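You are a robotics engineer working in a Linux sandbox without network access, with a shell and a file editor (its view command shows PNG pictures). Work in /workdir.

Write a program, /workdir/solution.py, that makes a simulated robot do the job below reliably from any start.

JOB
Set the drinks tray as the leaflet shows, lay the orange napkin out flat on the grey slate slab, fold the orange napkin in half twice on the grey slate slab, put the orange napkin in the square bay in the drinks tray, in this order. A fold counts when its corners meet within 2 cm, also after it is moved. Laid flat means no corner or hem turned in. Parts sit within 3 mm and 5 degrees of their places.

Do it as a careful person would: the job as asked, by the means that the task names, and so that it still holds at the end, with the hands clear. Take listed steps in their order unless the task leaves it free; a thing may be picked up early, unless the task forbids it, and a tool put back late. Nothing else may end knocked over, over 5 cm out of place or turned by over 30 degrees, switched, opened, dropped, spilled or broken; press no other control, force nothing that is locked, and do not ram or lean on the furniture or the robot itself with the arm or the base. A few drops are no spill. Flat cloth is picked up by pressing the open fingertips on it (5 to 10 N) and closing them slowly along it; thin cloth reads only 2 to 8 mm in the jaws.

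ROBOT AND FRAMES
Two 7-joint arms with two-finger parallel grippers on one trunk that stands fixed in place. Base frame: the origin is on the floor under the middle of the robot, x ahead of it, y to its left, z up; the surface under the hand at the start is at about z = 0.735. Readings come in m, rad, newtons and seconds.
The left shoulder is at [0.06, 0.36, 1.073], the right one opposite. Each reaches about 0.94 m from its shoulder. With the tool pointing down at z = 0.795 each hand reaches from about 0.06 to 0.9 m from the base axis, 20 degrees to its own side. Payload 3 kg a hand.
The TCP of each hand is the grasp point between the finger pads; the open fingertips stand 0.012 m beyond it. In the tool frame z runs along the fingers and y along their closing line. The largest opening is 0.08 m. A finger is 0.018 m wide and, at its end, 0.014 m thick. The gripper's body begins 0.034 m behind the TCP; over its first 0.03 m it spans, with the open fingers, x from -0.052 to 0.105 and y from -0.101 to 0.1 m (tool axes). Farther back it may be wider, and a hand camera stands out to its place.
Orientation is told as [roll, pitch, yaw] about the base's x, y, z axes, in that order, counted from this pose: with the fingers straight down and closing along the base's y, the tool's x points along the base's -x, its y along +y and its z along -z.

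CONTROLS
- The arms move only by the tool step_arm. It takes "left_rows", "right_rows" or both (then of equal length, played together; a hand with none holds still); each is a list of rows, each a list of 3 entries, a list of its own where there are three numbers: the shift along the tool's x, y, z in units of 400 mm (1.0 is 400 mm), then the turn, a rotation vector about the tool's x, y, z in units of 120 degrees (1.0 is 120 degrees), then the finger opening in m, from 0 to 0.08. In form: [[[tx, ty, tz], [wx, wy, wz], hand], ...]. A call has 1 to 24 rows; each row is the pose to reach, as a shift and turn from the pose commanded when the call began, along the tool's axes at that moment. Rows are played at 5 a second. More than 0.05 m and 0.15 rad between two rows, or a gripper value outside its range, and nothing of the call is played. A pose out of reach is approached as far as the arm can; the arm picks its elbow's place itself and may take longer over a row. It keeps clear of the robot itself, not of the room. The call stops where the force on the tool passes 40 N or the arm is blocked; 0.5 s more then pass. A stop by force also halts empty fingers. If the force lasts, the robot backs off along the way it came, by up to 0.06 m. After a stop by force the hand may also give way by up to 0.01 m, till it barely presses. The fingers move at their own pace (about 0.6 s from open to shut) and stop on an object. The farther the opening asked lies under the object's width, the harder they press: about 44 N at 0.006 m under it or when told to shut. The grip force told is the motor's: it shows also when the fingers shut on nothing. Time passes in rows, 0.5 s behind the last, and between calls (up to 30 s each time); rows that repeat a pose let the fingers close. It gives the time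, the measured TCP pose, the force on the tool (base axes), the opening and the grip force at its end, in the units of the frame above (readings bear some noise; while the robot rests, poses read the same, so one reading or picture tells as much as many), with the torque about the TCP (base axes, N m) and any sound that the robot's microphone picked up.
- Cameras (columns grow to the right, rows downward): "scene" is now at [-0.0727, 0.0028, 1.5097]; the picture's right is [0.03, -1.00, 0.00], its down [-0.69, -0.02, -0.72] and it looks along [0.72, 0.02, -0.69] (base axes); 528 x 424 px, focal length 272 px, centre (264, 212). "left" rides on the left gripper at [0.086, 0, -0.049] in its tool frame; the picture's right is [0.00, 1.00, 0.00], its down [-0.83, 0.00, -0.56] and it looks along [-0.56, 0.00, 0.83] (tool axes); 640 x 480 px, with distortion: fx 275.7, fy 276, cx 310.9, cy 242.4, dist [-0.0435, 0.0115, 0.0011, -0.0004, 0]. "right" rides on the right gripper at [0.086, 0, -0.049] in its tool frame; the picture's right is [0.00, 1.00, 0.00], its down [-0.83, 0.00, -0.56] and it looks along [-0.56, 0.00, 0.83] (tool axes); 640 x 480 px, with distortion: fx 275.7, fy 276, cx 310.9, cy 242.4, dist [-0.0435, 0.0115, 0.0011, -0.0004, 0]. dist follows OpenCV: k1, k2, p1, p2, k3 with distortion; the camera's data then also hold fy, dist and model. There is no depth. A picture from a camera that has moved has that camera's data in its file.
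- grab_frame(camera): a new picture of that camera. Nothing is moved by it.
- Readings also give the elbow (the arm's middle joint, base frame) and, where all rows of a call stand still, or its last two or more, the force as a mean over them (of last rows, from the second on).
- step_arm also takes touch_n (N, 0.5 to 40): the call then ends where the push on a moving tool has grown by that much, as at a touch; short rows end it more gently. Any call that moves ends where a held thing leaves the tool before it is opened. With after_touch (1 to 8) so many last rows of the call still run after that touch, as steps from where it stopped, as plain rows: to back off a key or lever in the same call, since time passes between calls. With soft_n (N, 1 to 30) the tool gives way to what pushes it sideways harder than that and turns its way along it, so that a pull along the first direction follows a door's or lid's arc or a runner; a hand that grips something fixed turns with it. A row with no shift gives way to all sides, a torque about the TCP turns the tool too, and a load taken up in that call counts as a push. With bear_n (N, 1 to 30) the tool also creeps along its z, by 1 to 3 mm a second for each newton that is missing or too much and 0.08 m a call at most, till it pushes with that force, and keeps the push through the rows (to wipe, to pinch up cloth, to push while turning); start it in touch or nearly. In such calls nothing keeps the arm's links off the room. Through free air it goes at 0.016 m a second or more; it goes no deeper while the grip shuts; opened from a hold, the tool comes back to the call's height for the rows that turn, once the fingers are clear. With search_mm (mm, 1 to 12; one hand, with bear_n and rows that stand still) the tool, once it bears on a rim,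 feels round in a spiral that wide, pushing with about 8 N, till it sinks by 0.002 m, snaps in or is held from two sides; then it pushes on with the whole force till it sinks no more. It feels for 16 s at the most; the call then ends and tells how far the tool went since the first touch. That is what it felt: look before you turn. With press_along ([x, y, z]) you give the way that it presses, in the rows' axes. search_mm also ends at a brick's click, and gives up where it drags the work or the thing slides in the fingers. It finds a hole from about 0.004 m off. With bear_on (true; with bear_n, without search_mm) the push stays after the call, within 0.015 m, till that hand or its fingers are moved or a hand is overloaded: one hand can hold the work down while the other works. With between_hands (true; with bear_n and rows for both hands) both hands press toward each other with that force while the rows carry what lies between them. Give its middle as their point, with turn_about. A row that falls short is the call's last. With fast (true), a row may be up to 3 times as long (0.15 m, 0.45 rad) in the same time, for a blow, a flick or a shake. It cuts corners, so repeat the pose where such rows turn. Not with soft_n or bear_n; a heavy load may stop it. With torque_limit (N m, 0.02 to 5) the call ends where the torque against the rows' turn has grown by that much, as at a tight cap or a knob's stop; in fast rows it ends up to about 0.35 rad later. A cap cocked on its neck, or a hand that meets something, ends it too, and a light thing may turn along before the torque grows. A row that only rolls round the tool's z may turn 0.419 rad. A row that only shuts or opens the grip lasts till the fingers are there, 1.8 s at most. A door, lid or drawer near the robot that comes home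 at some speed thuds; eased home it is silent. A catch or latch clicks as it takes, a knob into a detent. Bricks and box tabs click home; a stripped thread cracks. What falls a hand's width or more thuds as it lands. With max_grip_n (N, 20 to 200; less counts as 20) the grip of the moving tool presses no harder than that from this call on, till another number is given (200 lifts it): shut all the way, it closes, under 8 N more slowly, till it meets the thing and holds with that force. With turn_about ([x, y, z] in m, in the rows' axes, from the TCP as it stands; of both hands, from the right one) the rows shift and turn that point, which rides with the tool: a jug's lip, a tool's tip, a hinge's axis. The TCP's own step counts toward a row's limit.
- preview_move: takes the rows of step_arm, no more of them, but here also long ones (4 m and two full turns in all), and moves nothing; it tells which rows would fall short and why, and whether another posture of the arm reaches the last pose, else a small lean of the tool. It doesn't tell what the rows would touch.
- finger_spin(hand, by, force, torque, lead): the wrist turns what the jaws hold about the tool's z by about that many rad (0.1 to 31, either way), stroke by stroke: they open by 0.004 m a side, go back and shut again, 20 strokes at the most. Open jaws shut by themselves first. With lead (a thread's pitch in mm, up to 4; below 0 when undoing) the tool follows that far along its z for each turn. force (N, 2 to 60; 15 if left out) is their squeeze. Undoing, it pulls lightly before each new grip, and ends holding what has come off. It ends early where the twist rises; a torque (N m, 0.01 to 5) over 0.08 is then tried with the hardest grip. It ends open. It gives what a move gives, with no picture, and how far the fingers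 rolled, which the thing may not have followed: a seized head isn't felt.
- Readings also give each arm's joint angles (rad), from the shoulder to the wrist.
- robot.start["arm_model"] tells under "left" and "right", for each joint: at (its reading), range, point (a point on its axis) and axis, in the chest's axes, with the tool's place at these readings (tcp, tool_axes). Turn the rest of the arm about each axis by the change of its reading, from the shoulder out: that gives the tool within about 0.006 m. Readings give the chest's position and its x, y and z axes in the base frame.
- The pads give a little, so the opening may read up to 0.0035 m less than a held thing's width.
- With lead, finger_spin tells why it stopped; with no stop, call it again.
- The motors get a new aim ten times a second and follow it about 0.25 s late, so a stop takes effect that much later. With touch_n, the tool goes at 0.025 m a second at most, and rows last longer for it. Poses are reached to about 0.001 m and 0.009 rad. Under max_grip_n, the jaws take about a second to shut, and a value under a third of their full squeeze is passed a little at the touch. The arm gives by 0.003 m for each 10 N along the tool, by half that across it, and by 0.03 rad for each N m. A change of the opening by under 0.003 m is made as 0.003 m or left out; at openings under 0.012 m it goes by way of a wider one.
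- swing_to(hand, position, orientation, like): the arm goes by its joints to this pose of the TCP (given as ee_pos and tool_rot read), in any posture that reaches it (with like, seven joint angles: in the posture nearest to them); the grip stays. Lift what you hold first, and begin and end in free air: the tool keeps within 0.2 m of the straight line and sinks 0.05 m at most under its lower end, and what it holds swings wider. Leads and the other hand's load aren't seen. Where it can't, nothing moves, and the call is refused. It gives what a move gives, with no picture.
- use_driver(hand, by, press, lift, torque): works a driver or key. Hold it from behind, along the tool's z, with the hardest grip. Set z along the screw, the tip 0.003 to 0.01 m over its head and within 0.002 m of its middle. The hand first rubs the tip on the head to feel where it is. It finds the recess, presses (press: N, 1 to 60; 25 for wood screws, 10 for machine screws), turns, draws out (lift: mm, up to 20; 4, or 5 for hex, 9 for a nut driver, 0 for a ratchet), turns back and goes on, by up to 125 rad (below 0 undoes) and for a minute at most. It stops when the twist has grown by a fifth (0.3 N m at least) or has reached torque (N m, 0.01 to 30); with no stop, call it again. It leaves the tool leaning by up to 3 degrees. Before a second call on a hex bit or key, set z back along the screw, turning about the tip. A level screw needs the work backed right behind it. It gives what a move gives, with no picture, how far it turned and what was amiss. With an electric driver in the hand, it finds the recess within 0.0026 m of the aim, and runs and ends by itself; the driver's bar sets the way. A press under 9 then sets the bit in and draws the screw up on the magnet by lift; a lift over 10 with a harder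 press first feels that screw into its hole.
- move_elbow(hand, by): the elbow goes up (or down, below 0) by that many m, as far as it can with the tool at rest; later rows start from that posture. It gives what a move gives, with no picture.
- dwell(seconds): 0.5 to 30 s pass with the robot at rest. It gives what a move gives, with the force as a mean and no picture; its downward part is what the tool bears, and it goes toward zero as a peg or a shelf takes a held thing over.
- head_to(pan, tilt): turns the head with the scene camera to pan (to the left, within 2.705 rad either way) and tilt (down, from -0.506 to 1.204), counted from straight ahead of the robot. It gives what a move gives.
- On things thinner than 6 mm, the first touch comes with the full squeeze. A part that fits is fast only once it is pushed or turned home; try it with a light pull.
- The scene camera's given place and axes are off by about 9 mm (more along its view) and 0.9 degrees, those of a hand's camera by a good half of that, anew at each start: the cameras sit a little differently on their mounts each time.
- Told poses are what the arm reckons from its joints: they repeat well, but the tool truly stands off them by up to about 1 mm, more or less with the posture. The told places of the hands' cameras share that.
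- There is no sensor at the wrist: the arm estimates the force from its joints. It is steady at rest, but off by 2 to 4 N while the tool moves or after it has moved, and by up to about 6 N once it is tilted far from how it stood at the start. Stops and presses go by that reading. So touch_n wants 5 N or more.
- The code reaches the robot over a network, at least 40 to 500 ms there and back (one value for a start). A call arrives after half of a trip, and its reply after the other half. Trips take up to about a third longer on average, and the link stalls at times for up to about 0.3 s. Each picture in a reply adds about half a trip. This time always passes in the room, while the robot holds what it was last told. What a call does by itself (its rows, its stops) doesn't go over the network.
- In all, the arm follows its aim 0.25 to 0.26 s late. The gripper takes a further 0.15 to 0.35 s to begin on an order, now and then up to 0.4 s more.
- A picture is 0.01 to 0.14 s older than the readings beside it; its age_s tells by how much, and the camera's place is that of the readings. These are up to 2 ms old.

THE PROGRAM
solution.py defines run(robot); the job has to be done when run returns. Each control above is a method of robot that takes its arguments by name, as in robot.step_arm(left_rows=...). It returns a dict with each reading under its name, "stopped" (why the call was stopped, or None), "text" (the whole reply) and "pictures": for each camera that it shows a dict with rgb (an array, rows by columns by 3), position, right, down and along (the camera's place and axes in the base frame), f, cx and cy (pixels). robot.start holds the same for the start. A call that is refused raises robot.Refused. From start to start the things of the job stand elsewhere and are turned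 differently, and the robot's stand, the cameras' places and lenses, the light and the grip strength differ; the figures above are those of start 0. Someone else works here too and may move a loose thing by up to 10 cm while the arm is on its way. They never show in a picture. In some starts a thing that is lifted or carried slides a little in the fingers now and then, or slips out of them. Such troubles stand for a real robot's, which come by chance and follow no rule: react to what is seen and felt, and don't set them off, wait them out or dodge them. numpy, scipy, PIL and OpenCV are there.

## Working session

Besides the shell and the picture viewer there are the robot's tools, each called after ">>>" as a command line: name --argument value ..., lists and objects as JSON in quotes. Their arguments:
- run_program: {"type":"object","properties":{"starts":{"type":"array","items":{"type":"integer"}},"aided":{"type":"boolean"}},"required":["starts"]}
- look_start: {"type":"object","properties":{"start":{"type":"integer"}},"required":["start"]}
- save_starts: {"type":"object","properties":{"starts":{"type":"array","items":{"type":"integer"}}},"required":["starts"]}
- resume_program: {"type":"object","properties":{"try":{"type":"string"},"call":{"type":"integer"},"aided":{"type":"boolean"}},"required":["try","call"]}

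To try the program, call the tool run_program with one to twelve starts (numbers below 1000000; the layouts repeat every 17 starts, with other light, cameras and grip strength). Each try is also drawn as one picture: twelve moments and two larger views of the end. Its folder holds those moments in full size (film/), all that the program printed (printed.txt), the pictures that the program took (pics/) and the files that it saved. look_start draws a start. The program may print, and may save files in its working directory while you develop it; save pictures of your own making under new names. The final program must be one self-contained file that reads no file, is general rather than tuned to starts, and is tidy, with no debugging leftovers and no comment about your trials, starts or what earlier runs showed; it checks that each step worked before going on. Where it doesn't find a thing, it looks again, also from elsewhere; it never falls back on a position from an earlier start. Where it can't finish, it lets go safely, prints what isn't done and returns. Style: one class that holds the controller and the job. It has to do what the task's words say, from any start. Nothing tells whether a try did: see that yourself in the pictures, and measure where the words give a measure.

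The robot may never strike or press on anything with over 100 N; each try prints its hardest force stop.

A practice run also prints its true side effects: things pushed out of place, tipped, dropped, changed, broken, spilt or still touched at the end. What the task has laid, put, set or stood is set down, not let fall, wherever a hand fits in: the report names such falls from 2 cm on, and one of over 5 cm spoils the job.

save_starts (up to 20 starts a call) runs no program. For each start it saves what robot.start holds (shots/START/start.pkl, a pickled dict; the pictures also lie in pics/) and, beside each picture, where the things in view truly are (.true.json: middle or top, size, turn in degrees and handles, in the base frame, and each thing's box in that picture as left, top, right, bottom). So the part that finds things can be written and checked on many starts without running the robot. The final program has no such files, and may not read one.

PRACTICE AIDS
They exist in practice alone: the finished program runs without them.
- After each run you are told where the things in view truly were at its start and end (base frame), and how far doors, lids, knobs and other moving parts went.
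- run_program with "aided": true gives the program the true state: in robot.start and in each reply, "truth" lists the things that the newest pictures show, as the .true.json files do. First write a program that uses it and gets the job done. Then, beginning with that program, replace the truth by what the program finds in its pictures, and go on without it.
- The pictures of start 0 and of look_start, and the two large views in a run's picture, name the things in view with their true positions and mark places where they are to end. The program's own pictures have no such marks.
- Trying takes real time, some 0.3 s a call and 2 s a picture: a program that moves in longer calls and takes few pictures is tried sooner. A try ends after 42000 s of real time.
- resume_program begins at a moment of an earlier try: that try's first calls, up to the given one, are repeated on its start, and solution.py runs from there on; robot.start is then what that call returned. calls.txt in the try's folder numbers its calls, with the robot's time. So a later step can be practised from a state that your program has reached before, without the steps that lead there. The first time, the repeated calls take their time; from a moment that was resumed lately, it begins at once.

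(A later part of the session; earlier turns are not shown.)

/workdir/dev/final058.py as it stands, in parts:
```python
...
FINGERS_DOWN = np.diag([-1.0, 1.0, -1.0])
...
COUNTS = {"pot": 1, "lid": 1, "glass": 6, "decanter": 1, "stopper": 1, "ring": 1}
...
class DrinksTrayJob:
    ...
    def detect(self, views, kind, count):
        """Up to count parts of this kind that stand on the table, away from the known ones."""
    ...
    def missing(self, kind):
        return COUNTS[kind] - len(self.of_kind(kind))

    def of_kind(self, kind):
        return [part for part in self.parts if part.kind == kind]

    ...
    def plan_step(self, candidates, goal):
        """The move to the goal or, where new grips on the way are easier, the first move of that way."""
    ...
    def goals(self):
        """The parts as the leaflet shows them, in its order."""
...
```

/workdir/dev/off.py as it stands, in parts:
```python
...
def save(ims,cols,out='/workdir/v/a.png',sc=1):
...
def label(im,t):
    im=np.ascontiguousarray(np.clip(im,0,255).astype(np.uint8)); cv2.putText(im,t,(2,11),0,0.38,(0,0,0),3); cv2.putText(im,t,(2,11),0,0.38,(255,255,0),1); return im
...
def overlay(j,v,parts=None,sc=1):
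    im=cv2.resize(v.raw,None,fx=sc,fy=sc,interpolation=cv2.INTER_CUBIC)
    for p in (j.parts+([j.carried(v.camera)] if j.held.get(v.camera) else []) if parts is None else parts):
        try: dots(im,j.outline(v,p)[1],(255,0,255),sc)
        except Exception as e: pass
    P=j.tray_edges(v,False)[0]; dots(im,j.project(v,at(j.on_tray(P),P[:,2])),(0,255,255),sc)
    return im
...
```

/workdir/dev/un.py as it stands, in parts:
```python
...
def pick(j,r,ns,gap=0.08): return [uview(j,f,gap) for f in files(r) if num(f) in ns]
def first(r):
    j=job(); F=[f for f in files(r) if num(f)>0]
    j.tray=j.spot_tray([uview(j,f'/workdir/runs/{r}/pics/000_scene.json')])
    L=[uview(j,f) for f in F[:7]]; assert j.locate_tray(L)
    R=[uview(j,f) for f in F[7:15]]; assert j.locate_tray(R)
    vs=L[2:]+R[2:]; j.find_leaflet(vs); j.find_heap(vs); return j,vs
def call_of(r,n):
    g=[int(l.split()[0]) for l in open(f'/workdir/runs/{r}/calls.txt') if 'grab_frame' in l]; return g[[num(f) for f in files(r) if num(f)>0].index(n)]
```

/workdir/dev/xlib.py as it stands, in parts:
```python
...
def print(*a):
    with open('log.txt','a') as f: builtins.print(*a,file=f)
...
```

>>> run_program --starts '[190,191,192,193,194,195,196,197,198,199,200,201]'

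```text
start 190: the program ran to its end; ended at 1178 s after 465 calls; force stops 0; side effects: none; picture: runs/058_start190/film.png
truly, at the start (base frame, m): walnut drinks tray middle [0.796, -0.043, 0.746], turned -87.0 degrees; walnut wine decanter middle [0.932, -0.327, 0.799], turned 167.0 degrees; amber glass stopper middle [0.736, -0.292, 0.754], turned -81.0 degrees; green liqueur glass middle [0.637, 0.107, 0.762], turned -52.0 degrees; green liqueur glass middle [0.574, -0.005, 0.762], turned -92.0 degrees; green liqueur glass middle [0.61, -0.161, 0.762], turned 88.0 degrees; green liqueur glass middle [0.629, -0.069, 0.762], turned -168.0 degrees; green liqueur glass middle [0.54, -0.11, 0.762], turned 18.0 degrees; green liqueur glass middle [0.652, -0.307, 0.762], turned -118.0 degrees; yellow olive pot middle [0.819, -0.303, 0.759], turned 5.0 degrees; yellow pot lid middle [0.563, -0.26, 0.75], turned -92.0 degrees; orange napkin middle [0.712, 0.366, 0.751], its own corners [[0.708, 0.426, 0.736], [0.778, 0.365, 0.736], [0.714, 0.301, 0.736], [0.622, 0.434, 0.736]], 33% lying open; grey slate slab top [0.72, 0.313, 0.735], turned 0.0 degrees; square bay in the drinks tray top [0.791, 0.052, 0.743], turned -87.0 degrees; wooden stopper ring middle [0.736, -0.292, 0.743], turned -81.0 degrees; green roof middle [0.645, 0.597, 0.759], turned -90.0 degrees
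truly, at the end (base frame, m): walnut drinks tray middle [0.796, -0.043, 0.746], turned -87.0 degrees; walnut wine decanter middle [0.844, -0.076, 0.807], turned 160.0 degrees; amber glass stopper middle [0.845, -0.076, 0.875], turned -44.0 degrees; green liqueur glass middle [0.871, -0.202, 0.77], turned -54.0 degrees; green liqueur glass middle [0.738, -0.153, 0.77], turned -129.0 degrees; green liqueur glass middle [0.806, -0.205, 0.77], turned 43.0 degrees; green liqueur glass middle [0.802, -0.15, 0.77], turned -160.0 degrees; green liqueur glass middle [0.742, -0.209, 0.77], turned -5.0 degrees; green liqueur glass middle [0.866, -0.146, 0.77], turned -111.0 degrees; yellow olive pot middle [0.748, -0.082, 0.767], turned -17.0 degrees; yellow pot lid middle [0.749, -0.083, 0.799], turned -153.0 degrees; orange napkin middle [0.784, 0.046, 0.746], its own corners [[0.717, -0.014, 0.746], [0.723, -0.017, 0.744], [0.727, -0.019, 0.748], [0.72, -0.018, 0.747]], 26% lying open; grey slate slab top [0.72, 0.313, 0.735], turned 0.0 degrees; square bay in the drinks tray top [0.791, 0.052, 0.743], turned -87.0 degrees; small round cheese middle [0.58, 0.742, 0.756], turned 120.0 degrees; green roof middle [0.645, 0.597, 0.759], turned -90.0 degrees

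start 191: the program ran to its end; ended at 1238 s after 511 calls; force stops 0; side effects: none; picture: runs/058_start191/film.png
truly, at the start (base frame, m): walnut drinks tray middle [0.787, -0.091, 0.746], turned -95.0 degrees; walnut wine decanter middle [0.877, -0.354, 0.799], turned -11.0 degrees; amber glass stopper middle [0.614, -0.13, 0.753], turned 113.0 degrees; green liqueur glass middle [0.559, 0.097, 0.762], turned -105.0 degrees; green liqueur glass middle [0.621, 0.028, 0.762], turned 128.0 degrees; green liqueur glass middle [0.628, -0.059, 0.762], turned 58.0 degrees; green liqueur glass middle [0.547, -0.119, 0.762], turned 57.0 degrees; green liqueur glass middle [0.622, -0.281, 0.762], turned 0.0 degrees; green liqueur glass middle [0.628, -0.203, 0.762], turned -123.0 degrees; yellow olive pot middle [0.668, -0.357, 0.759], turned -78.0 degrees; yellow pot lid middle [0.577, -0.367, 0.75], turned 25.0 degrees; orange napkin middle [0.728, 0.286, 0.75], its own corners [[0.766, 0.341, 0.736], [0.786, 0.238, 0.736], [0.677, 0.166, 0.736], [0.679, 0.39, 0.737]], 40% lying open; grey slate slab top [0.72, 0.313, 0.735], turned 0.0 degrees; square bay in the drinks tray top [0.795, 0.003, 0.743], turned -95.0 degrees; wooden stopper ring middle [0.738, -0.342, 0.743], turned -90.0 degrees
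truly, at the end (base frame, m): walnut drinks tray middle [0.787, -0.091, 0.746], turned -95.0 degrees; walnut wine decanter middle [0.83, -0.131, 0.807], turned -25.0 degrees; amber glass stopper middle [0.83, -0.131, 0.874], turned -23.0 degrees; green liqueur glass middle [0.714, -0.193, 0.77], turned -158.0 degrees; green liqueur glass middle [0.774, -0.253, 0.77], turned 82.0 degrees; green liqueur glass middle [0.778, -0.198, 0.77], turned 13.0 degrees; green liqueur glass middle [0.71, -0.248, 0.77], turned 34.0 degrees; green liqueur glass middle [0.837, -0.257, 0.77], turned 8.0 degrees; green liqueur glass middle [0.842, -0.203, 0.77], turned -115.0 degrees; yellow olive pot middle [0.735, -0.124, 0.767], turned -108.0 degrees; yellow pot lid middle [0.735, -0.123, 0.799], turned 34.0 degrees; orange napkin middle [0.788, -0.001, 0.746], its own corners [[0.715, -0.051, 0.744], [0.72, -0.055, 0.744], [0.715, -0.053, 0.749], [0.727, -0.06, 0.746]], 26% lying open; grey slate slab top [0.72, 0.313, 0.735], turned 0.0 degrees; square bay in the drinks tray top [0.795, 0.003, 0.743], turned -95.0 degrees; small round cheese middle [0.58, 0.742, 0.756], turned 120.0 degrees; green roof middle [0.645, 0.597, 0.759], turned -90.0 degrees

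start 192: the program ran to its end; ended at 1239 s after 520 calls; force stops 0; side effects: none; picture: runs/058_start192/film.png
truly, at the start (base frame, m): walnut drinks tray middle [0.797, 0.003, 0.746], turned 90.0 degrees; walnut wine decanter middle [0.843, -0.369, 0.799], turned 52.0 degrees; amber glass stopper middle [0.926, -0.279, 0.753], turned -37.0 degrees; green liqueur glass middle [0.557, 0.003, 0.762], turned -32.0 degrees; green liqueur glass middle [0.633, 0.037, 0.762], turned 76.0 degrees; green liqueur glass middle [0.766, -0.281, 0.762], turned 75.0 degrees; green liqueur glass middle [0.621, -0.059, 0.762], turned 174.0 degrees; green liqueur glass middle [0.601, -0.139, 0.762], turned -96.0 degrees; green liqueur glass middle [0.623, -0.248, 0.762], turned -113.0 degrees; yellow olive pot middle [0.664, -0.352, 0.759], turned -106.0 degrees; yellow pot lid middle [0.571, -0.369, 0.75], turned -63.0 degrees; orange napkin middle [0.715, 0.344, 0.754], its own corners [[0.753, 0.38, 0.736], [0.753, 0.28, 0.75], [0.736, 0.302, 0.783], [0.684, 0.44, 0.738]], 25% lying open; grey slate slab top [0.72, 0.313, 0.735], turned 0.0 degrees; square bay in the drinks tray top [0.798, -0.092, 0.743], turned 90.0 degrees; wooden stopper ring middle [0.738, -0.342, 0.743], turned -90.0 degrees; brass acorn cap middle [0.785, 0.515, 0.747], turned -90.0 degrees
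truly, at the end (base frame, m): walnut drinks tray middle [0.797, 0.003, 0.746], turned 90.0 degrees; walnut wine decanter middle [0.752, 0.038, 0.807], turned 76.0 degrees; amber glass stopper middle [0.752, 0.038, 0.875], turned -37.0 degrees; green liqueur glass middle [0.796, 0.166, 0.77], turned -1.0 degrees; green liqueur glass middle [0.859, 0.166, 0.77], turned 46.0 degrees; green liqueur glass middle [0.733, 0.108, 0.77], turned 91.0 degrees; green liqueur glass middle [0.797, 0.11, 0.77], turned 135.0 degrees; green liqueur glass middle [0.861, 0.11, 0.77], turned -118.0 degrees; green liqueur glass middle [0.731, 0.164, 0.77], turned -113.0 degrees; yellow olive pot middle [0.847, 0.039, 0.767], turned -77.0 degrees; yellow pot lid middle [0.848, 0.039, 0.799], turned -40.0 degrees; orange napkin middle [0.794, -0.095, 0.746], its own corners [[0.729, -0.158, 0.744], [0.726, -0.154, 0.744], [0.738, -0.159, 0.753], [0.726, -0.153, 0.747]], 27% lying open; grey slate slab top [0.72, 0.313, 0.735], turned 0.0 degrees; square bay in the drinks tray top [0.798, -0.092, 0.743], turned 90.0 degrees; small round cheese middle [0.58, 0.742, 0.756], turned 120.0 degrees; green roof middle [0.645, 0.597, 0.759], turned -90.0 degrees

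start 193: the program ran to its end; ended at 1469 s after 540 calls; force stops 0; side effects: none; picture: runs/058_start193/film.png
truly, at the start (base frame, m): walnut drinks tray middle [0.784, 0.026, 0.746], turned 84.0 degrees; walnut wine decanter middle [0.866, -0.254, 0.799], turned -49.0 degrees; amber glass stopper middle [0.676, -0.226, 0.754], turned -113.0 degrees; green liqueur glass middle [0.597, 0.161, 0.762], turned -55.0 degrees; green liqueur glass middle [0.536, 0.058, 0.762], turned -69.0 degrees; green liqueur glass middle [0.607, 0.055, 0.762], turned 174.0 degrees; green liqueur glass middle [0.568, -0.043, 0.762], turned 148.0 degrees; green liqueur glass middle [0.613, -0.131, 0.762], turned -89.0 degrees; green liqueur glass middle [0.587, -0.191, 0.762], turned -71.0 degrees; yellow olive pot middle [0.658, -0.309, 0.759], turned -86.0 degrees; yellow pot lid middle [0.573, -0.287, 0.75], turned -155.0 degrees; orange napkin middle [0.657, 0.37, 0.75], its own corners [[0.692, 0.431, 0.736], [0.697, 0.324, 0.75], [0.679, 0.343, 0.788], [0.585, 0.461, 0.736]], 33% lying open; grey slate slab top [0.72, 0.363, 0.735], turned 0.0 degrees; square bay in the drinks tray top [0.774, -0.069, 0.743], turned 84.0 degrees; wooden stopper ring middle [0.676, -0.226, 0.743], turned -113.0 degrees
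truly, at the end (base frame, m): walnut drinks tray middle [0.784, 0.026, 0.746], turned 84.0 degrees; walnut wine decanter middle [0.743, 0.067, 0.807], turned -43.0 degrees; amber glass stopper middle [0.743, 0.067, 0.874], turned -76.0 degrees; green liqueur glass middle [0.86, 0.125, 0.77], turned -83.0 degrees; green liqueur glass middle [0.739, 0.195, 0.77], turned -129.0 degrees; green liqueur glass middle [0.796, 0.132, 0.77], turned -179.0 degrees; green liqueur glass middle [0.732, 0.139, 0.77], turned -151.0 degrees; green liqueur glass middle [0.865, 0.18, 0.77], turned -67.0 degrees; green liqueur glass middle [0.801, 0.188, 0.77], turned -40.0 degrees; yellow olive pot middle [0.838, 0.056, 0.767], turned -93.0 degrees; yellow pot lid middle [0.837, 0.056, 0.799], turned -169.0 degrees; orange napkin middle [0.766, -0.074, 0.747], its own corners [[0.694, -0.124, 0.748], [0.689, -0.12, 0.75], [0.695, -0.127, 0.744], [0.698, -0.123, 0.75]], 26% lying open; grey slate slab top [0.72, 0.363, 0.735], turned 0.0 degrees; square bay in the drinks tray top [0.773, -0.068, 0.743], turned 84.0 degrees; green roof middle [0.645, 0.647, 0.759], turned -90.0 degrees; small round cheese middle [0.58, 0.792, 0.756], turned 120.0 degrees

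start 194: the program ran to its end; ended at 1169 s after 505 calls; force stops 1, the hardest at 40 N; side effects: none; picture: runs/058_start194/film.png
truly, at the start (base frame, m): walnut drinks tray middle [0.796, -0.062, 0.746], turned -95.0 degrees; walnut wine decanter middle [0.809, -0.423, 0.799], turned 0.0 degrees; amber glass stopper middle [0.839, -0.353, 0.753], turned 96.0 degrees; green liqueur glass middle [0.626, -0.166, 0.762], turned 102.0 degrees; green liqueur glass middle [0.645, -0.313, 0.762], turned 56.0 degrees; green liqueur glass middle [0.619, 0.042, 0.762], turned -50.0 degrees; green liqueur glass middle [0.562, -0.064, 0.762], turned 146.0 degrees; green liqueur glass middle [0.558, -0.181, 0.762], turned -93.0 degrees; green liqueur glass middle [0.556, -0.262, 0.762], turned 139.0 degrees; yellow olive pot middle [0.721, -0.313, 0.759], turned -95.0 degrees; yellow pot lid middle [0.602, -0.403, 0.75], turned 170.0 degrees; orange napkin middle [0.685, 0.235, 0.756], its own corners [[0.687, 0.289, 0.736], [0.732, 0.204, 0.742], [0.737, 0.234, 0.766], [0.595, 0.302, 0.736]], 26% lying open; grey slate slab top [0.72, 0.263, 0.735], turned 0.0 degrees; square bay in the drinks tray top [0.805, 0.033, 0.743], turned -95.0 degrees; wooden stopper ring middle [0.738, -0.392, 0.743], turned -90.0 degrees
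truly, at the end (base frame, m): walnut drinks tray middle [0.796, -0.062, 0.746], turned -95.0 degrees; walnut wine decanter middle [0.839, -0.102, 0.807], turned 14.0 degrees; amber glass stopper middle [0.84, -0.102, 0.874], turned 109.0 degrees; green liqueur glass middle [0.845, -0.23, 0.77], turned 102.0 degrees; green liqueur glass middle [0.85, -0.174, 0.77], turned 35.0 degrees; green liqueur glass middle [0.786, -0.167, 0.77], turned -103.0 degrees; green liqueur glass middle [0.781, -0.224, 0.77], turned 115.0 degrees; green liqueur glass middle [0.717, -0.218, 0.77], turned -46.0 degrees; green liqueur glass middle [0.722, -0.162, 0.77], turned 124.0 degrees; yellow olive pot middle [0.743, -0.094, 0.767], turned -98.0 degrees; yellow pot lid middle [0.744, -0.093, 0.799], turned 163.0 degrees; orange napkin middle [0.796, 0.027, 0.746], its own corners [[0.722, -0.026, 0.745], [0.725, -0.024, 0.744], [0.729, -0.027, 0.748], [0.724, -0.026, 0.747]], 26% lying open; grey slate slab top [0.72, 0.263, 0.735], turned 0.0 degrees; square bay in the drinks tray top [0.805, 0.032, 0.743], turned -95.0 degrees; small round cheese middle [0.58, 0.692, 0.756], turned 120.0 degrees; green roof middle [0.645, 0.547, 0.759], turned -90.0 degrees

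start 195: the program ran to its end; ended at 1575 s after 664 calls; force stops 0; side effects: none; picture: runs/058_start195/film.png
truly, at the start (base frame, m): walnut drinks tray middle [0.793, 0.004, 0.746], turned -88.0 degrees; walnut wine decanter middle [0.907, -0.344, 0.799], turned 169.0 degrees; amber glass stopper middle [0.617, -0.217, 0.753], turned -92.0 degrees; green liqueur glass middle [0.596, 0.097, 0.762], turned -56.0 degrees; green liqueur glass middle [0.628, -0.077, 0.762], turned 160.0 degrees; green liqueur glass middle [0.526, 0.054, 0.762], turned 71.0 degrees; green liqueur glass middle [0.555, -0.261, 0.762], turned -85.0 degrees; green liqueur glass middle [0.55, -0.09, 0.762], turned 7.0 degrees; green liqueur glass middle [0.602, 0.004, 0.762], turned -50.0 degrees; yellow olive pot middle [0.771, -0.268, 0.759], turned -87.0 degrees; yellow pot lid middle [0.692, -0.273, 0.75], turned 161.0 degrees; orange napkin middle [0.647, 0.312, 0.752], its own corners [[0.67, 0.363, 0.736], [0.694, 0.277, 0.736], [0.654, 0.297, 0.772], [0.587, 0.408, 0.736]], 33% lying open; grey slate slab top [0.72, 0.313, 0.735], turned 0.0 degrees; square bay in the drinks tray top [0.789, 0.099, 0.743], turned -88.0 degrees; wooden stopper ring middle [0.738, -0.342, 0.743], turned -90.0 degrees
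truly, at the end (base frame, m): walnut drinks tray middle [0.793, 0.004, 0.746], turned -88.0 degrees; walnut wine decanter middle [0.841, -0.029, 0.807], turned 176.0 degrees; amber glass stopper middle [0.84, -0.03, 0.874], turned 2.0 degrees; green liqueur glass middle [0.797, -0.102, 0.77], turned -72.0 degrees; green liqueur glass middle [0.862, -0.1, 0.77], turned 169.0 degrees; green liqueur glass middle [0.735, -0.159, 0.77], turned 159.0 degrees; green liqueur glass middle [0.799, -0.158, 0.77], turned -85.0 degrees; green liqueur glass middle [0.732, -0.105, 0.77], turned -23.0 degrees; green liqueur glass middle [0.863, -0.156, 0.77], turned -104.0 degrees; yellow olive pot middle [0.744, -0.034, 0.767], turned -95.0 degrees; yellow pot lid middle [0.745, -0.034, 0.799], turned 157.0 degrees; orange napkin middle [0.778, 0.095, 0.747], its own corners [[0.718, 0.035, 0.753], [0.716, 0.03, 0.75], [0.714, 0.033, 0.748], [0.715, 0.032, 0.753]], 27% lying open; grey slate slab top [0.72, 0.313, 0.735], turned 0.0 degrees; square bay in the drinks tray top [0.789, 0.099, 0.743], turned -88.0 degrees; small round cheese middle [0.58, 0.742, 0.756], turned 120.0 degrees; green roof middle [0.645, 0.597, 0.759], turned -90.0 degrees

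start 196: the program ran to its end; ended at 1306 s after 529 calls; force stops 0; side effects: none; picture: runs/058_start196/film.png
truly, at the start (base frame, m): walnut drinks tray middle [0.803, -0.017, 0.746], turned 87.0 degrees; walnut wine decanter middle [0.884, -0.361, 0.799], turned -11.0 degrees; amber glass stopper middle [0.697, -0.4, 0.753], turned -45.0 degrees; green liqueur glass middle [0.561, 0.101, 0.762], turned -4.0 degrees; green liqueur glass middle [0.64, 0.024, 0.762], turned -141.0 degrees; green liqueur glass middle [0.56, -0.046, 0.762], turned -86.0 degrees; green liqueur glass middle [0.599, -0.128, 0.762], turned 152.0 degrees; green liqueur glass middle [0.615, -0.254, 0.762], turned 70.0 degrees; green liqueur glass middle [0.554, -0.198, 0.762], turned -175.0 degrees; yellow olive pot middle [0.65, -0.333, 0.759], turned -87.0 degrees; yellow pot lid middle [0.566, -0.366, 0.75], turned 29.0 degrees; orange napkin middle [0.692, 0.366, 0.75], its own corners [[0.723, 0.416, 0.736], [0.732, 0.325, 0.748], [0.63, 0.233, 0.736], [0.643, 0.466, 0.736]], 40% lying open; grey slate slab top [0.72, 0.313, 0.735], turned 0.0 degrees; square bay in the drinks tray top [0.798, -0.112, 0.743], turned 87.0 degrees; wooden stopper ring middle [0.738, -0.342, 0.743], turned -90.0 degrees
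truly, at the end (base frame, m): walnut drinks tray middle [0.8, -0.019, 0.746], turned 87.0 degrees; walnut wine decanter middle [0.756, 0.02, 0.807], turned -11.0 degrees; amber glass stopper middle [0.757, 0.02, 0.874], turned -111.0 degrees; green liqueur glass middle [0.806, 0.087, 0.77], turned -26.0 degrees; green liqueur glass middle [0.87, 0.084, 0.77], turned 143.0 degrees; green liqueur glass middle [0.808, 0.143, 0.77], turned -56.0 degrees; green liqueur glass middle [0.872, 0.139, 0.77], turned -157.0 degrees; green liqueur glass middle [0.742, 0.089, 0.77], turned 128.0 degrees; green liqueur glass middle [0.744, 0.146, 0.77], turned -136.0 degrees; yellow olive pot middle [0.853, 0.015, 0.767], turned 154.0 degrees; yellow pot lid middle [0.853, 0.015, 0.799], turned -31.0 degrees; orange napkin middle [0.786, -0.12, 0.746], its own corners [[0.713, -0.174, 0.744], [0.717, -0.176, 0.744], [0.72, -0.177, 0.749], [0.716, -0.175, 0.745]], 26% lying open; grey slate slab top [0.72, 0.313, 0.735], turned 0.0 degrees; square bay in the drinks tray top [0.796, -0.114, 0.743], turned 87.0 degrees; small round cheese middle [0.58, 0.742, 0.756], turned 120.0 degrees; green roof middle [0.645, 0.597, 0.759], turned -90.0 degrees

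start 197: the program ran to its end; ended at 1038 s after 458 calls; force stops 0; side effects: none; picture: runs/058_start197/film.png
truly, at the start (base frame, m): walnut drinks tray middle [0.801, -0.05, 0.746], turned -91.0 degrees; walnut wine decanter middle [0.888, -0.373, 0.799], turned 174.0 degrees; amber glass stopper middle [0.852, -0.294, 0.753], turned -105.0 degrees; green liqueur glass middle [0.636, 0.05, 0.762], turned -133.0 degrees; green liqueur glass middle [0.622, -0.015, 0.762], turned -96.0 degrees; green liqueur glass middle [0.533, 0.066, 0.762], turned 41.0 degrees; green liqueur glass middle [0.622, -0.116, 0.762], turned 70.0 degrees; green liqueur glass middle [0.553, -0.155, 0.762], turned 115.0 degrees; green liqueur glass middle [0.907, -0.304, 0.762], turned 174.0 degrees; yellow olive pot middle [0.635, -0.347, 0.759], turned 26.0 degrees; yellow pot lid middle [0.587, -0.241, 0.75], turned 91.0 degrees; orange napkin middle [0.643, 0.247, 0.751], its own corners [[0.661, 0.297, 0.736], [0.706, 0.228, 0.751], [0.694, 0.243, 0.757], [0.561, 0.328, 0.736]], 31% lying open; grey slate slab top [0.72, 0.313, 0.735], turned 0.0 degrees; square bay in the drinks tray top [0.803, 0.045, 0.743], turned -91.0 degrees; wooden stopper ring middle [0.738, -0.342, 0.743], turned -90.0 degrees
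truly, at the end (base frame, m): walnut drinks tray middle [0.8, -0.049, 0.746], turned -91.0 degrees; walnut wine decanter middle [0.846, -0.086, 0.807], turned -178.0 degrees; amber glass stopper middle [0.847, -0.086, 0.875], turned -60.0 degrees; green liqueur glass middle [0.861, -0.157, 0.77], turned -110.0 degrees; green liqueur glass middle [0.797, -0.211, 0.77], turned -67.0 degrees; green liqueur glass middle [0.733, -0.21, 0.77], turned 79.0 degrees; green liqueur glass middle [0.797, -0.156, 0.77], turned 63.0 degrees; green liqueur glass middle [0.733, -0.154, 0.77], turned 84.0 degrees; green liqueur glass middle [0.86, -0.213, 0.77], turned 129.0 degrees; yellow olive pot middle [0.749, -0.084, 0.767], turned 19.0 degrees; yellow pot lid middle [0.749, -0.084, 0.799], turned 76.0 degrees; orange napkin middle [0.794, 0.039, 0.746], its own corners [[0.719, -0.012, 0.747], [0.722, -0.02, 0.744], [0.732, -0.016, 0.753], [0.723, -0.012, 0.748]], 27% lying open; grey slate slab top [0.72, 0.313, 0.735], turned 0.0 degrees; square bay in the drinks tray top [0.803, 0.046, 0.743], turned -91.0 degrees; small round cheese middle [0.58, 0.742, 0.756], turned 120.0 degrees; green roof middle [0.645, 0.597, 0.759], turned -90.0 degrees

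start 198: the program ran to its end; ended at 1057 s after 455 calls; force stops 0; side effects: none; picture: runs/058_start198/film.png
truly, at the start (base frame, m): walnut drinks tray middle [0.787, -0.067, 0.746], turned -94.0 degrees; walnut wine decanter middle [0.807, -0.332, 0.799], turned -94.0 degrees; amber glass stopper middle [0.735, -0.323, 0.754], turned -86.0 degrees; green liqueur glass middle [0.598, 0.119, 0.762], turned -100.0 degrees; green liqueur glass middle [0.607, 0.017, 0.762], turned 115.0 degrees; green liqueur glass middle [0.534, 0.018, 0.762], turned 168.0 degrees; green liqueur glass middle [0.569, -0.131, 0.762], turned 104.0 degrees; green liqueur glass middle [0.534, -0.219, 0.762], turned -2.0 degrees; green liqueur glass middle [0.604, -0.21, 0.762], turned -153.0 degrees; yellow olive pot middle [0.67, -0.368, 0.759], turned -89.0 degrees; yellow pot lid middle [0.58, -0.338, 0.75], turned -36.0 degrees; orange napkin middle [0.685, 0.237, 0.75], its own corners [[0.693, 0.295, 0.736], [0.732, 0.222, 0.738], [0.739, 0.235, 0.761], [0.588, 0.304, 0.736]], 30% lying open; grey slate slab top [0.72, 0.313, 0.735], turned 0.0 degrees; square bay in the drinks tray top [0.793, 0.028, 0.743], turned -94.0 degrees; wooden stopper ring middle [0.735, -0.323, 0.743], turned -86.0 degrees; brass acorn cap middle [0.785, 0.515, 0.747], turned -90.0 degrees
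truly, at the end (base frame, m): walnut drinks tray middle [0.787, -0.067, 0.746], turned -94.0 degrees; walnut wine decanter middle [0.831, -0.106, 0.807], turned -71.0 degrees; amber glass stopper middle [0.831, -0.106, 0.875], turned 5.0 degrees; green liqueur glass middle [0.779, -0.174, 0.77], turned -130.0 degrees; green liqueur glass middle [0.844, -0.177, 0.77], turned 137.0 degrees; green liqueur glass middle [0.715, -0.169, 0.77], turned 123.0 degrees; green liqueur glass middle [0.775, -0.229, 0.77], turned 81.0 degrees; green liqueur glass middle [0.711, -0.226, 0.77], turned -18.0 degrees; green liqueur glass middle [0.839, -0.234, 0.77], turned -153.0 degrees; yellow olive pot middle [0.734, -0.1, 0.767], turned -97.0 degrees; yellow pot lid middle [0.734, -0.101, 0.799], turned -43.0 degrees; orange napkin middle [0.785, 0.023, 0.746], its own corners [[0.718, -0.027, 0.753], [0.714, -0.031, 0.744], [0.709, -0.019, 0.744], [0.712, -0.026, 0.749]], 26% lying open; grey slate slab top [0.72, 0.313, 0.735], turned 0.0 degrees; square bay in the drinks tray top [0.793, 0.028, 0.743], turned -94.0 degrees; small round cheese middle [0.58, 0.742, 0.756], turned 120.0 degrees; green roof middle [0.645, 0.597, 0.759], turned -90.0 degrees

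start 199: the program ran to its end; ended at 1515 s after 552 calls; force stops 1, the hardest at 47 N; side effects: none; picture: runs/058_start199/film.png
truly, at the start (base frame, m): walnut drinks tray middle [0.757, -0.132, 0.746], turned -91.0 degrees; walnut wine decanter middle [0.906, -0.432, 0.799], turned -146.0 degrees; amber glass stopper middle [0.808, -0.366, 0.754], turned -91.0 degrees; green liqueur glass middle [0.605, -0.034, 0.762], turned -47.0 degrees; green liqueur glass middle [0.536, -0.023, 0.762], turned 109.0 degrees; green liqueur glass middle [0.569, -0.122, 0.762], turned -4.0 degrees; green liqueur glass middle [0.565, -0.214, 0.762], turned 117.0 degrees; green liqueur glass middle [0.606, -0.292, 0.762], turned -87.0 degrees; green liqueur glass middle [0.655, -0.38, 0.762], turned -109.0 degrees; yellow olive pot middle [0.652, -0.459, 0.759], turned -99.0 degrees; yellow pot lid middle [0.569, -0.412, 0.75], turned -89.0 degrees; orange napkin middle [0.728, 0.174, 0.75], its own corners [[0.736, 0.236, 0.736], [0.811, 0.16, 0.736], [0.711, 0.05, 0.759], [0.628, 0.253, 0.736]], 42% lying open; grey slate slab top [0.72, 0.213, 0.735], turned 0.0 degrees; square bay in the drinks tray top [0.759, -0.037, 0.743], turned -91.0 degrees; wooden stopper ring middle [0.808, -0.366, 0.743], turned -91.0 degrees; green roof middle [0.645, 0.497, 0.759], turned -90.0 degrees
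truly, at the end (base frame, m): walnut drinks tray middle [0.755, -0.131, 0.746], turned -91.0 degrees; walnut wine decanter middle [0.736, 0.21, 0.763], turned -41.0 degrees; amber glass stopper middle [0.808, -0.366, 0.754], turned -91.0 degrees; green liqueur glass middle [0.61, 0.043, 0.752], turned -146.0 degrees; green liqueur glass middle [0.536, -0.023, 0.762], turned 110.0 degrees; green liqueur glass middle [0.569, -0.122, 0.762], turned -4.0 degrees; green liqueur glass middle [0.565, -0.214, 0.762], turned 117.0 degrees; green liqueur glass middle [0.606, -0.292, 0.762], turned -87.0 degrees; green liqueur glass middle [0.655, -0.38, 0.762], turned -109.0 degrees; yellow olive pot middle [0.652, -0.459, 0.759], turned -99.0 degrees; yellow pot lid middle [0.569, -0.412, 0.75], turned -89.0 degrees; orange napkin middle [0.751, 0.209, 0.743], its own corners [[0.741, 0.266, 0.736], [0.828, 0.198, 0.736], [0.727, 0.059, 0.759], [0.625, 0.26, 0.736]], 49% lying open; grey slate slab top [0.72, 0.213, 0.735], turned 0.0 degrees; square bay in the drinks tray top [0.758, -0.036, 0.743], turned -91.0 degrees; small round cheese middle [0.58, 0.642, 0.756], turned 120.0 degrees; small round cheese middle [0.58, 0.712, 0.756], turned 50.0 degrees
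Not done: set the drinks tray, lay the napkin out flat, fold the napkin twice, put the napkin in the bay (the tray lacks its decanter, stopper, pot, lid, glass, glass, glass, glass, glass, glass)

start 200: the program ran to its end; ended at 484 s after 216 calls; force stops 0; side effects: none; picture: runs/058_start200/film.png
truly, at the start (base frame, m): walnut drinks tray middle [0.799, -0.103, 0.746], turned 92.0 degrees; walnut wine decanter middle [0.841, -0.406, 0.799], turned 28.0 degrees; amber glass stopper middle [0.753, -0.501, 0.753], turned 50.0 degrees; green liqueur glass middle [0.538, -0.016, 0.762], turned -107.0 degrees; green liqueur glass middle [0.645, -0.248, 0.762], turned 76.0 degrees; green liqueur glass middle [0.616, 0.008, 0.762], turned -79.0 degrees; green liqueur glass middle [0.645, -0.137, 0.762], turned 66.0 degrees; green liqueur glass middle [0.723, -0.357, 0.762], turned -143.0 degrees; green liqueur glass middle [0.614, -0.384, 0.762], turned 167.0 degrees; yellow olive pot middle [0.558, -0.459, 0.759], turned -83.0 degrees; yellow pot lid middle [0.526, -0.315, 0.75], turned -26.0 degrees; orange napkin middle [0.731, 0.203, 0.749], its own corners [[0.772, 0.239, 0.736], [0.773, 0.151, 0.753], [0.736, 0.153, 0.74], [0.659, 0.297, 0.737]], 36% lying open; grey slate slab top [0.72, 0.213, 0.735], turned 0.0 degrees; square bay in the drinks tray top [0.802, -0.198, 0.743], turned 92.0 degrees; wooden stopper ring middle [0.738, -0.442, 0.743], turned -90.0 degrees
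truly, at the end (base frame, m): walnut drinks tray middle [0.799, -0.103, 0.746], turned 92.0 degrees; walnut wine decanter middle [0.751, -0.068, 0.807], turned 51.0 degrees; amber glass stopper middle [0.752, -0.069, 0.876], turned 42.0 degrees; green liqueur glass middle [0.538, -0.016, 0.762], turned -107.0 degrees; green liqueur glass middle [0.645, -0.248, 0.762], turned 76.0 degrees; green liqueur glass middle [0.625, 0.009, 0.762], turned -69.0 degrees; green liqueur glass middle [0.559, -0.154, 0.762], turned 90.0 degrees; green liqueur glass middle [0.723, -0.357, 0.762], turned -143.0 degrees; green liqueur glass middle [0.614, -0.384, 0.762], turned 167.0 degrees; yellow olive pot middle [0.847, -0.065, 0.767], turned -131.0 degrees; yellow pot lid middle [0.847, -0.064, 0.799], turned 8.0 degrees; orange napkin middle [0.731, 0.203, 0.749], its own corners [[0.772, 0.239, 0.736], [0.773, 0.151, 0.753], [0.736, 0.153, 0.74], [0.659, 0.297, 0.737]], 36% lying open; grey slate slab top [0.72, 0.213, 0.735], turned 0.0 degrees; square bay in the drinks tray top [0.803, -0.198, 0.743], turned 92.0 degrees; small round cheese middle [0.58, 0.642, 0.756], turned 120.0 degrees; small round cheese middle [0.58, 0.712, 0.756], turned 50.0 degrees
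Not done: set the drinks tray, lay the napkin out flat, fold the napkin twice, put the napkin in the bay (the glass cannot be set down)

start 201: the program ran to its end; ended at 1105 s after 455 calls; force stops 0; side effects: none; picture: runs/058_start201/film.png
truly, at the start (base frame, m): walnut drinks tray middle [0.793, -0.068, 0.746], turned -86.0 degrees; walnut wine decanter middle [0.918, -0.332, 0.799], turned 164.0 degrees; amber glass stopper middle [0.844, -0.331, 0.753], turned 90.0 degrees; green liqueur glass middle [0.604, 0.103, 0.762], turned -145.0 degrees; green liqueur glass middle [0.636, -0.005, 0.762], turned 97.0 degrees; green liqueur glass middle [0.538, 0.013, 0.762], turned 127.0 degrees; green liqueur glass middle [0.634, -0.094, 0.762], turned 107.0 degrees; green liqueur glass middle [0.577, -0.184, 0.762], turned 81.0 degrees; green liqueur glass middle [0.563, -0.09, 0.762], turned -43.0 degrees; yellow olive pot middle [0.655, -0.33, 0.759], turned -96.0 degrees; yellow pot lid middle [0.566, -0.291, 0.75], turned -46.0 degrees; orange napkin middle [0.68, 0.356, 0.753], its own corners [[0.709, 0.403, 0.736], [0.736, 0.315, 0.746], [0.737, 0.331, 0.743], [0.625, 0.449, 0.736]], 27% lying open; grey slate slab top [0.72, 0.313, 0.735], turned 0.0 degrees; square bay in the drinks tray top [0.786, 0.026, 0.743], turned -86.0 degrees; wooden stopper ring middle [0.738, -0.342, 0.743], turned -90.0 degrees; leaflet middle [1.042, -0.059, 0.868], turned -96.0 degrees
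truly, at the end (base frame, m): walnut drinks tray middle [0.793, -0.068, 0.746], turned -86.0 degrees; walnut wine decanter middle [0.842, -0.102, 0.807], turned 157.0 degrees; amber glass stopper middle [0.841, -0.102, 0.874], turned 119.0 degrees; green liqueur glass middle [0.799, -0.174, 0.77], turned 140.0 degrees; green liqueur glass middle [0.868, -0.226, 0.77], turned 98.0 degrees; green liqueur glass middle [0.74, -0.235, 0.77], turned 97.0 degrees; green liqueur glass middle [0.863, -0.17, 0.77], turned 39.0 degrees; green liqueur glass middle [0.803, -0.231, 0.77], turned 75.0 degrees; green liqueur glass middle [0.735, -0.18, 0.77], turned -72.0 degrees; yellow olive pot middle [0.745, -0.109, 0.767], turned -96.0 degrees; yellow pot lid middle [0.745, -0.109, 0.799], turned -38.0 degrees; orange napkin middle [0.779, 0.02, 0.746], its own corners [[0.724, -0.045, 0.755], [0.717, -0.045, 0.744], [0.715, -0.042, 0.744], [0.717, -0.046, 0.75]], 26% lying open; grey slate slab top [0.72, 0.313, 0.735], turned 0.0 degrees; square bay in the drinks tray top [0.786, 0.026, 0.743], turned -86.0 degrees; small round cheese middle [0.58, 0.742, 0.756], turned 120.0 degrees; green roof middle [0.645, 0.597, 0.759], turned -90.0 degrees
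```

```bash
cd /workdir; cut -c1-170 runs/058_start199/calls.txt | sed -n 30,110p; ls runs/058_start199/pics | grep -v json | tr '\n' ' ' | cut -c1-2500
```

```text
30 68.1 s step_arm
31 68.2 s grab_frame
32 71.0 s step_arm
33 71.1 s grab_frame
34 80.3 s step_arm
35 80.4 s grab_frame
36 81.4 s step_arm
37 84.0 s step_arm
38 84.2 s grab_frame
39 85.1 s step_arm
40 86.8 s step_arm
41 86.9 s grab_frame
42 89.9 s step_arm
43 92.6 s step_arm
44 92.7 s grab_frame
45 94.0 s step_arm
46 95.1 s step_arm
47 96.3 s step_arm
48 113.5 s step_arm
49 113.7 s grab_frame
50 115.5 s step_arm
51 115.7 s grab_frame
52 117.0 s step_arm
53 117.8 s step_arm
54 119.1 s step_arm
55 136.1 s step_arm
56 136.3 s grab_frame
57 138.2 s step_arm
58 138.3 s grab_frame
59 139.7 s step_arm
60 140.6 s step_arm
61 141.8 s step_arm
62 156.0 s step_arm
63 156.2 s grab_frame
64 161.1 s step_arm
65 161.2 s grab_frame
66 162.5 s step_arm
67 163.3 s step_arm
68 165.7 s step_arm
69 167.2 s step_arm
70 168.4 s step_arm
71 174.7 s step_arm
72 176.5 s step_arm
73 178.8 s swing_to
74 183.6 s step_arm
75 183.8 s grab_frame
76 186.3 s step_arm
77 186.4 s grab_frame
78 190.6 s step_arm
79 190.7 s grab_frame
80 195.1 s step_arm
81 195.2 s grab_frame
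82 197.6 s step_arm
83 197.7 s grab_frame
84 203.7 s step_arm
85 205.4 s step_arm
86 210.7 s step_arm
87 210.8 s grab_frame
88 213.8 s step_arm
89 213.9 s grab_frame
90 218.0 s step_arm
91 218.2 s grab_frame
92 222.7 s step_arm
93 222.8 s grab_frame
94 225.8 s step_arm
95 225.9 s grab_frame
96 228.7 s step_arm
97 228.9 s grab_frame
98 238.6 s step_arm
99 240.2 s step_arm
100 242.5 s swing_to
101 247.7 s step_arm
102 247.9 s grab_frame
103 250.6 s step_arm
104 250.8 s grab_frame
105 254.5 s step_arm
106 254.7 s grab_frame
107 263.4 s step_arm
108 263.5 s grab_frame
109 266.3 s step_arm
110 266.4 s grab_frame
000_left.png 000_right.png 000_scene.png 004_left.png 006_left.png 009_left.png 011_left.png 014_left.png 016_left.png 019_left.png 025_right.png 027_right.png 030_right.png 032_right.png 035_right.png 037_right.png 040_right.png 042_right.png 045_right.png 048_right.png 052_right.png 056_right.png 062_right.png 064_right.png 070_right.png 072_right.png 078_right.png 080_right.png 092_left.png 095_left.png 097_left.png 099_left.png 102_left.png 107_right.png 109_right.png 111_right.png 114_right.png 116_right.png 118_right.png 124_left.png 126_left.png 129_left.png 131_left.png 133_left.png 136_left.png 142_right.png 147_left.png 149_left.png 151_left.png 154_left.png 156_left.png 160_right.png 163_right.png 165_right.png 167_right.png 169_right.png 171_right.png 177_left.png 179_left.png 181_left.png 184_left.png 186_left.png 188_left.png 194_right.png 199_left.png 201_left.png 203_left.png 205_left.png 207_left.png 213_right.png 215_right.png 217_right.png 219_right.png 221_right.png 223_right.png 229_left.png 231_left.png 233_left.png 235_left.png 238_left.png 240_left.png 246_right.png 250_left.png 252_left.png 254_left.png 256_left.png 258_left.png 263_right.png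 265_right.png 267_right.png 269_right.png 271_right.png 273_right.png 279_left.png 281_left.png 283_left.png 288_left.png 290_left.png 292_left.png 296_right.png 303_left.png 305_left.png 307_left.png 309_left.png 311_left.png 315_right.png 318_right.png 320_right.png 322_right.png 324_right.png 326_right.png 330_left.png 332_left.png 334_left.png 337_left.png 339_left.png 341_left.png 347_right.png 350_right.png 357_left.png 359_left.png 361_left.png 363_left.png 365_left.png 370_right.png 372_right.png 374_right.png 376_right.png 378_right.png 380_right.png 385_left.png 387_left.png 390_left.png 394_left.png 396_left.png 398_left.png 403_right.png 406_right.png 410_left.png 412_left.png 414_left.png 416_left.png 418_left.png 422_right.png 424_right.png 427_right.png 429_right.png 431_right.png 433_right.png 438_left.png 440_left.png 442_left.png 444_left.png 446_left.png 448_left.png 454_right.png 457_right.png 461_left.png 463_left.png 465_left.png 467_left.png 469_left.png 474_right.png 476_right.png 478_right.png 480_right.png 482_right.png 484_right.png 489_left.png 491_left.png 493_left.png 495_left.png 497_left.png 500_left.png 505_right.png 508_right.png 511_right.png 518_left.png 521_left.png 523_left.png 525_left.png 527_left.png 532_right.png 534_right.png 536_right.png 538_right.p
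```

View /workdir/runs/058_start199/film.png

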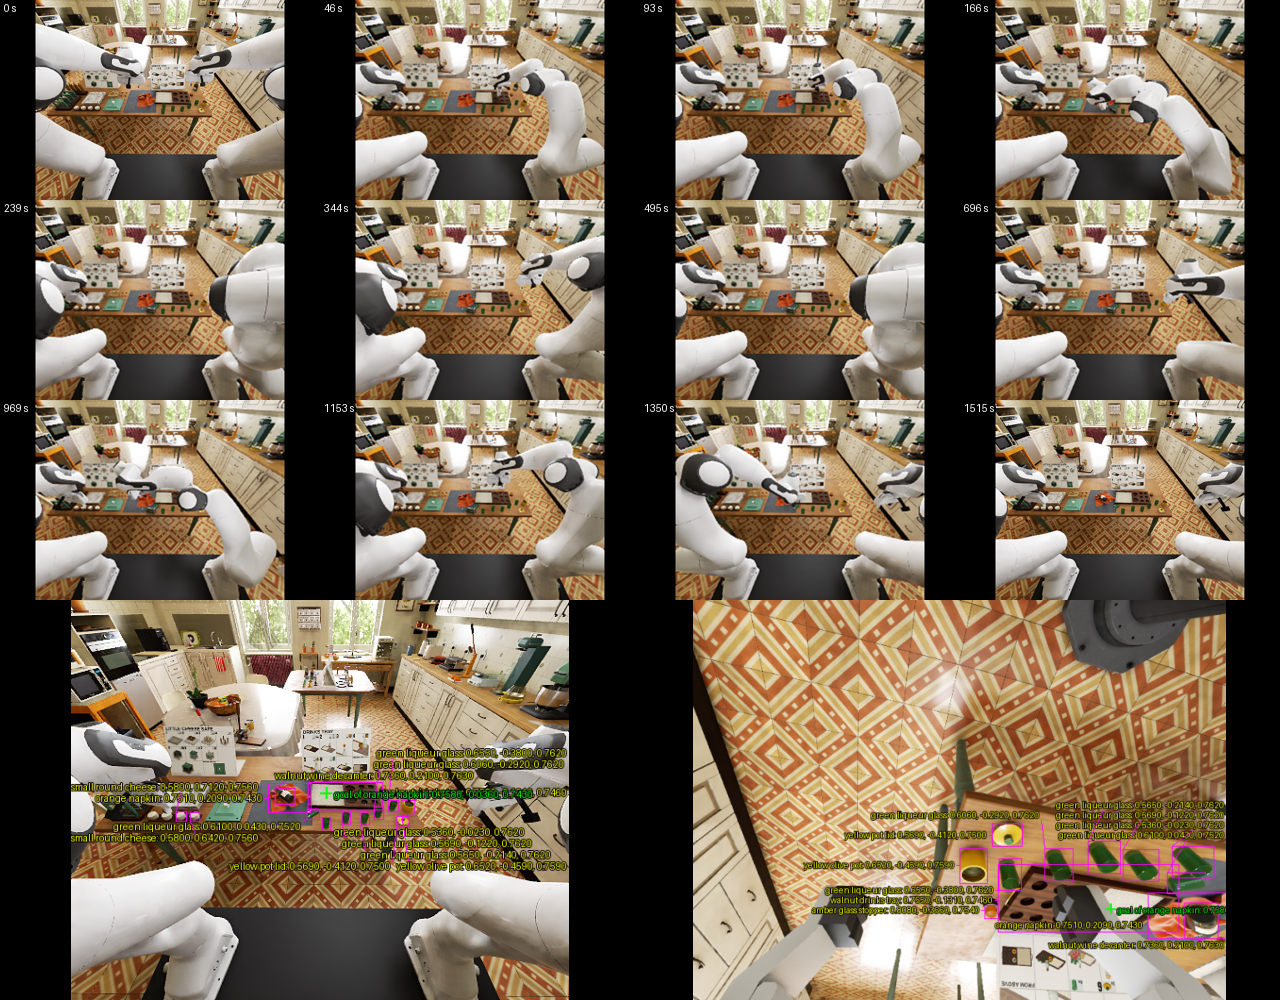

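```bash
cd /workdir; cat > /tmp/a1.py <<'E'
exec(open('/workdir/dev/un.py').read())
r='058_start199'
j,vs=first(r); print(j.tray, j.mount)
for k in COUNTS:
    j.parts+=j.detect(vs,k,j.missing(k))
for p in j.parts: print(p.kind,p.foot,round(p.quality,2),round(p.vote,2))
g=j.goals()[0]; pl=j.plan_step(j.of_kind('decanter'),g); print(pl.hand,pl.cost,pl.total,np.degrees([pl.pitch,pl.take,pl.put]),pl.goal.foot)
pickle.dump({k:getattr(j,k) for k in ('mount','white','tray','parts','leaflet','heap','slab','stage','lanes')},open(f'/workdir/runs/{r}/state.pk','wb'))
V=pick(j,r,[45,48,52,56,62,64,70,72,78,80],0.027)
for v in V: print(v.n,call_of(r,v.n),v.tool[0],np.degrees(Rotation.from_matrix(v.tool[1]@FINGERS_DOWN).as_euler('xyz')))
save([label(overlay(j,v,[]),str(v.n)) for v in V[1:]],3,sc=0.8)
E
python3 /tmp/a1.py 2>&1 | cut -c1-250
```

```text
[ 0.7559 -0.1314 -1.5904] {'left': array([-0.0059,  0.0063, -0.0033, -0.0012,  0.0027, -0.0023]), 'right': array([-0.0031, -0.002 ,  0.0019, -0.0033, -0.004 , -0.0008]), 'scene': array([0., 0., 0., 0., 0., 0.])}
pot [ 0.6514 -0.4587  0.735 ] 0.92 0.81
lid [ 0.5681 -0.4118  0.735 ] 0.84 0.75
glass [ 0.5674 -0.1216  0.735 ] 0.73 1.04
glass [ 0.5348 -0.0224  0.735 ] 0.76 0.95
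glass [ 0.6048 -0.2921  0.735 ] 0.69 0.99
glass [ 0.5642 -0.2138  0.735 ] 0.69 0.96
glass [ 0.6545 -0.3802  0.735 ] 0.73 0.91
glass [ 0.6035 -0.0336  0.735 ] 0.74 0.8
decanter [ 0.9063 -0.432   0.735 ] 0.69 0.57
stopper [ 0.8076 -0.3658  0.735 ] 0.83 0.83
right 1.2860347314340528 1.2860347314340528 [ 20.  165.  157.5] [ 0.8012 -0.1683  0.744 ]
45 35 [ 0.9059 -0.4311  0.8922] [ -0.1893  19.7644 164.8647]
48 38 [ 0.9049 -0.4315  0.847 ] [  0.352   19.8533 165.049 ]
52 41 [ 0.9051 -0.4306  0.8472] [  0.1081  19.262  164.9287]
56 44 [ 0.7992 -0.1672  0.8886] [ -0.0154  19.0084 157.6674]
62 49 [ 0.7974 -0.1635  0.8837] [ -0.1773  20.3999 161.443 ]
64 51 [ 0.7987 -0.1662  0.8845] [  0.0657  18.736  157.7421]
70 56 [ 0.802  -0.1681  0.8775] [ -0.1291  21.0227 161.1949]
72 58 [ 0.7997 -0.1683  0.8843] [  0.1727  18.6118 157.0848]
78 63 [ 0.7996 -0.1632  0.8682] [ -0.1334  20.3054 158.0538]
80 65 [0.5494 0.131  0.8813] [ 0.3554 19.1807 89.9329]
```

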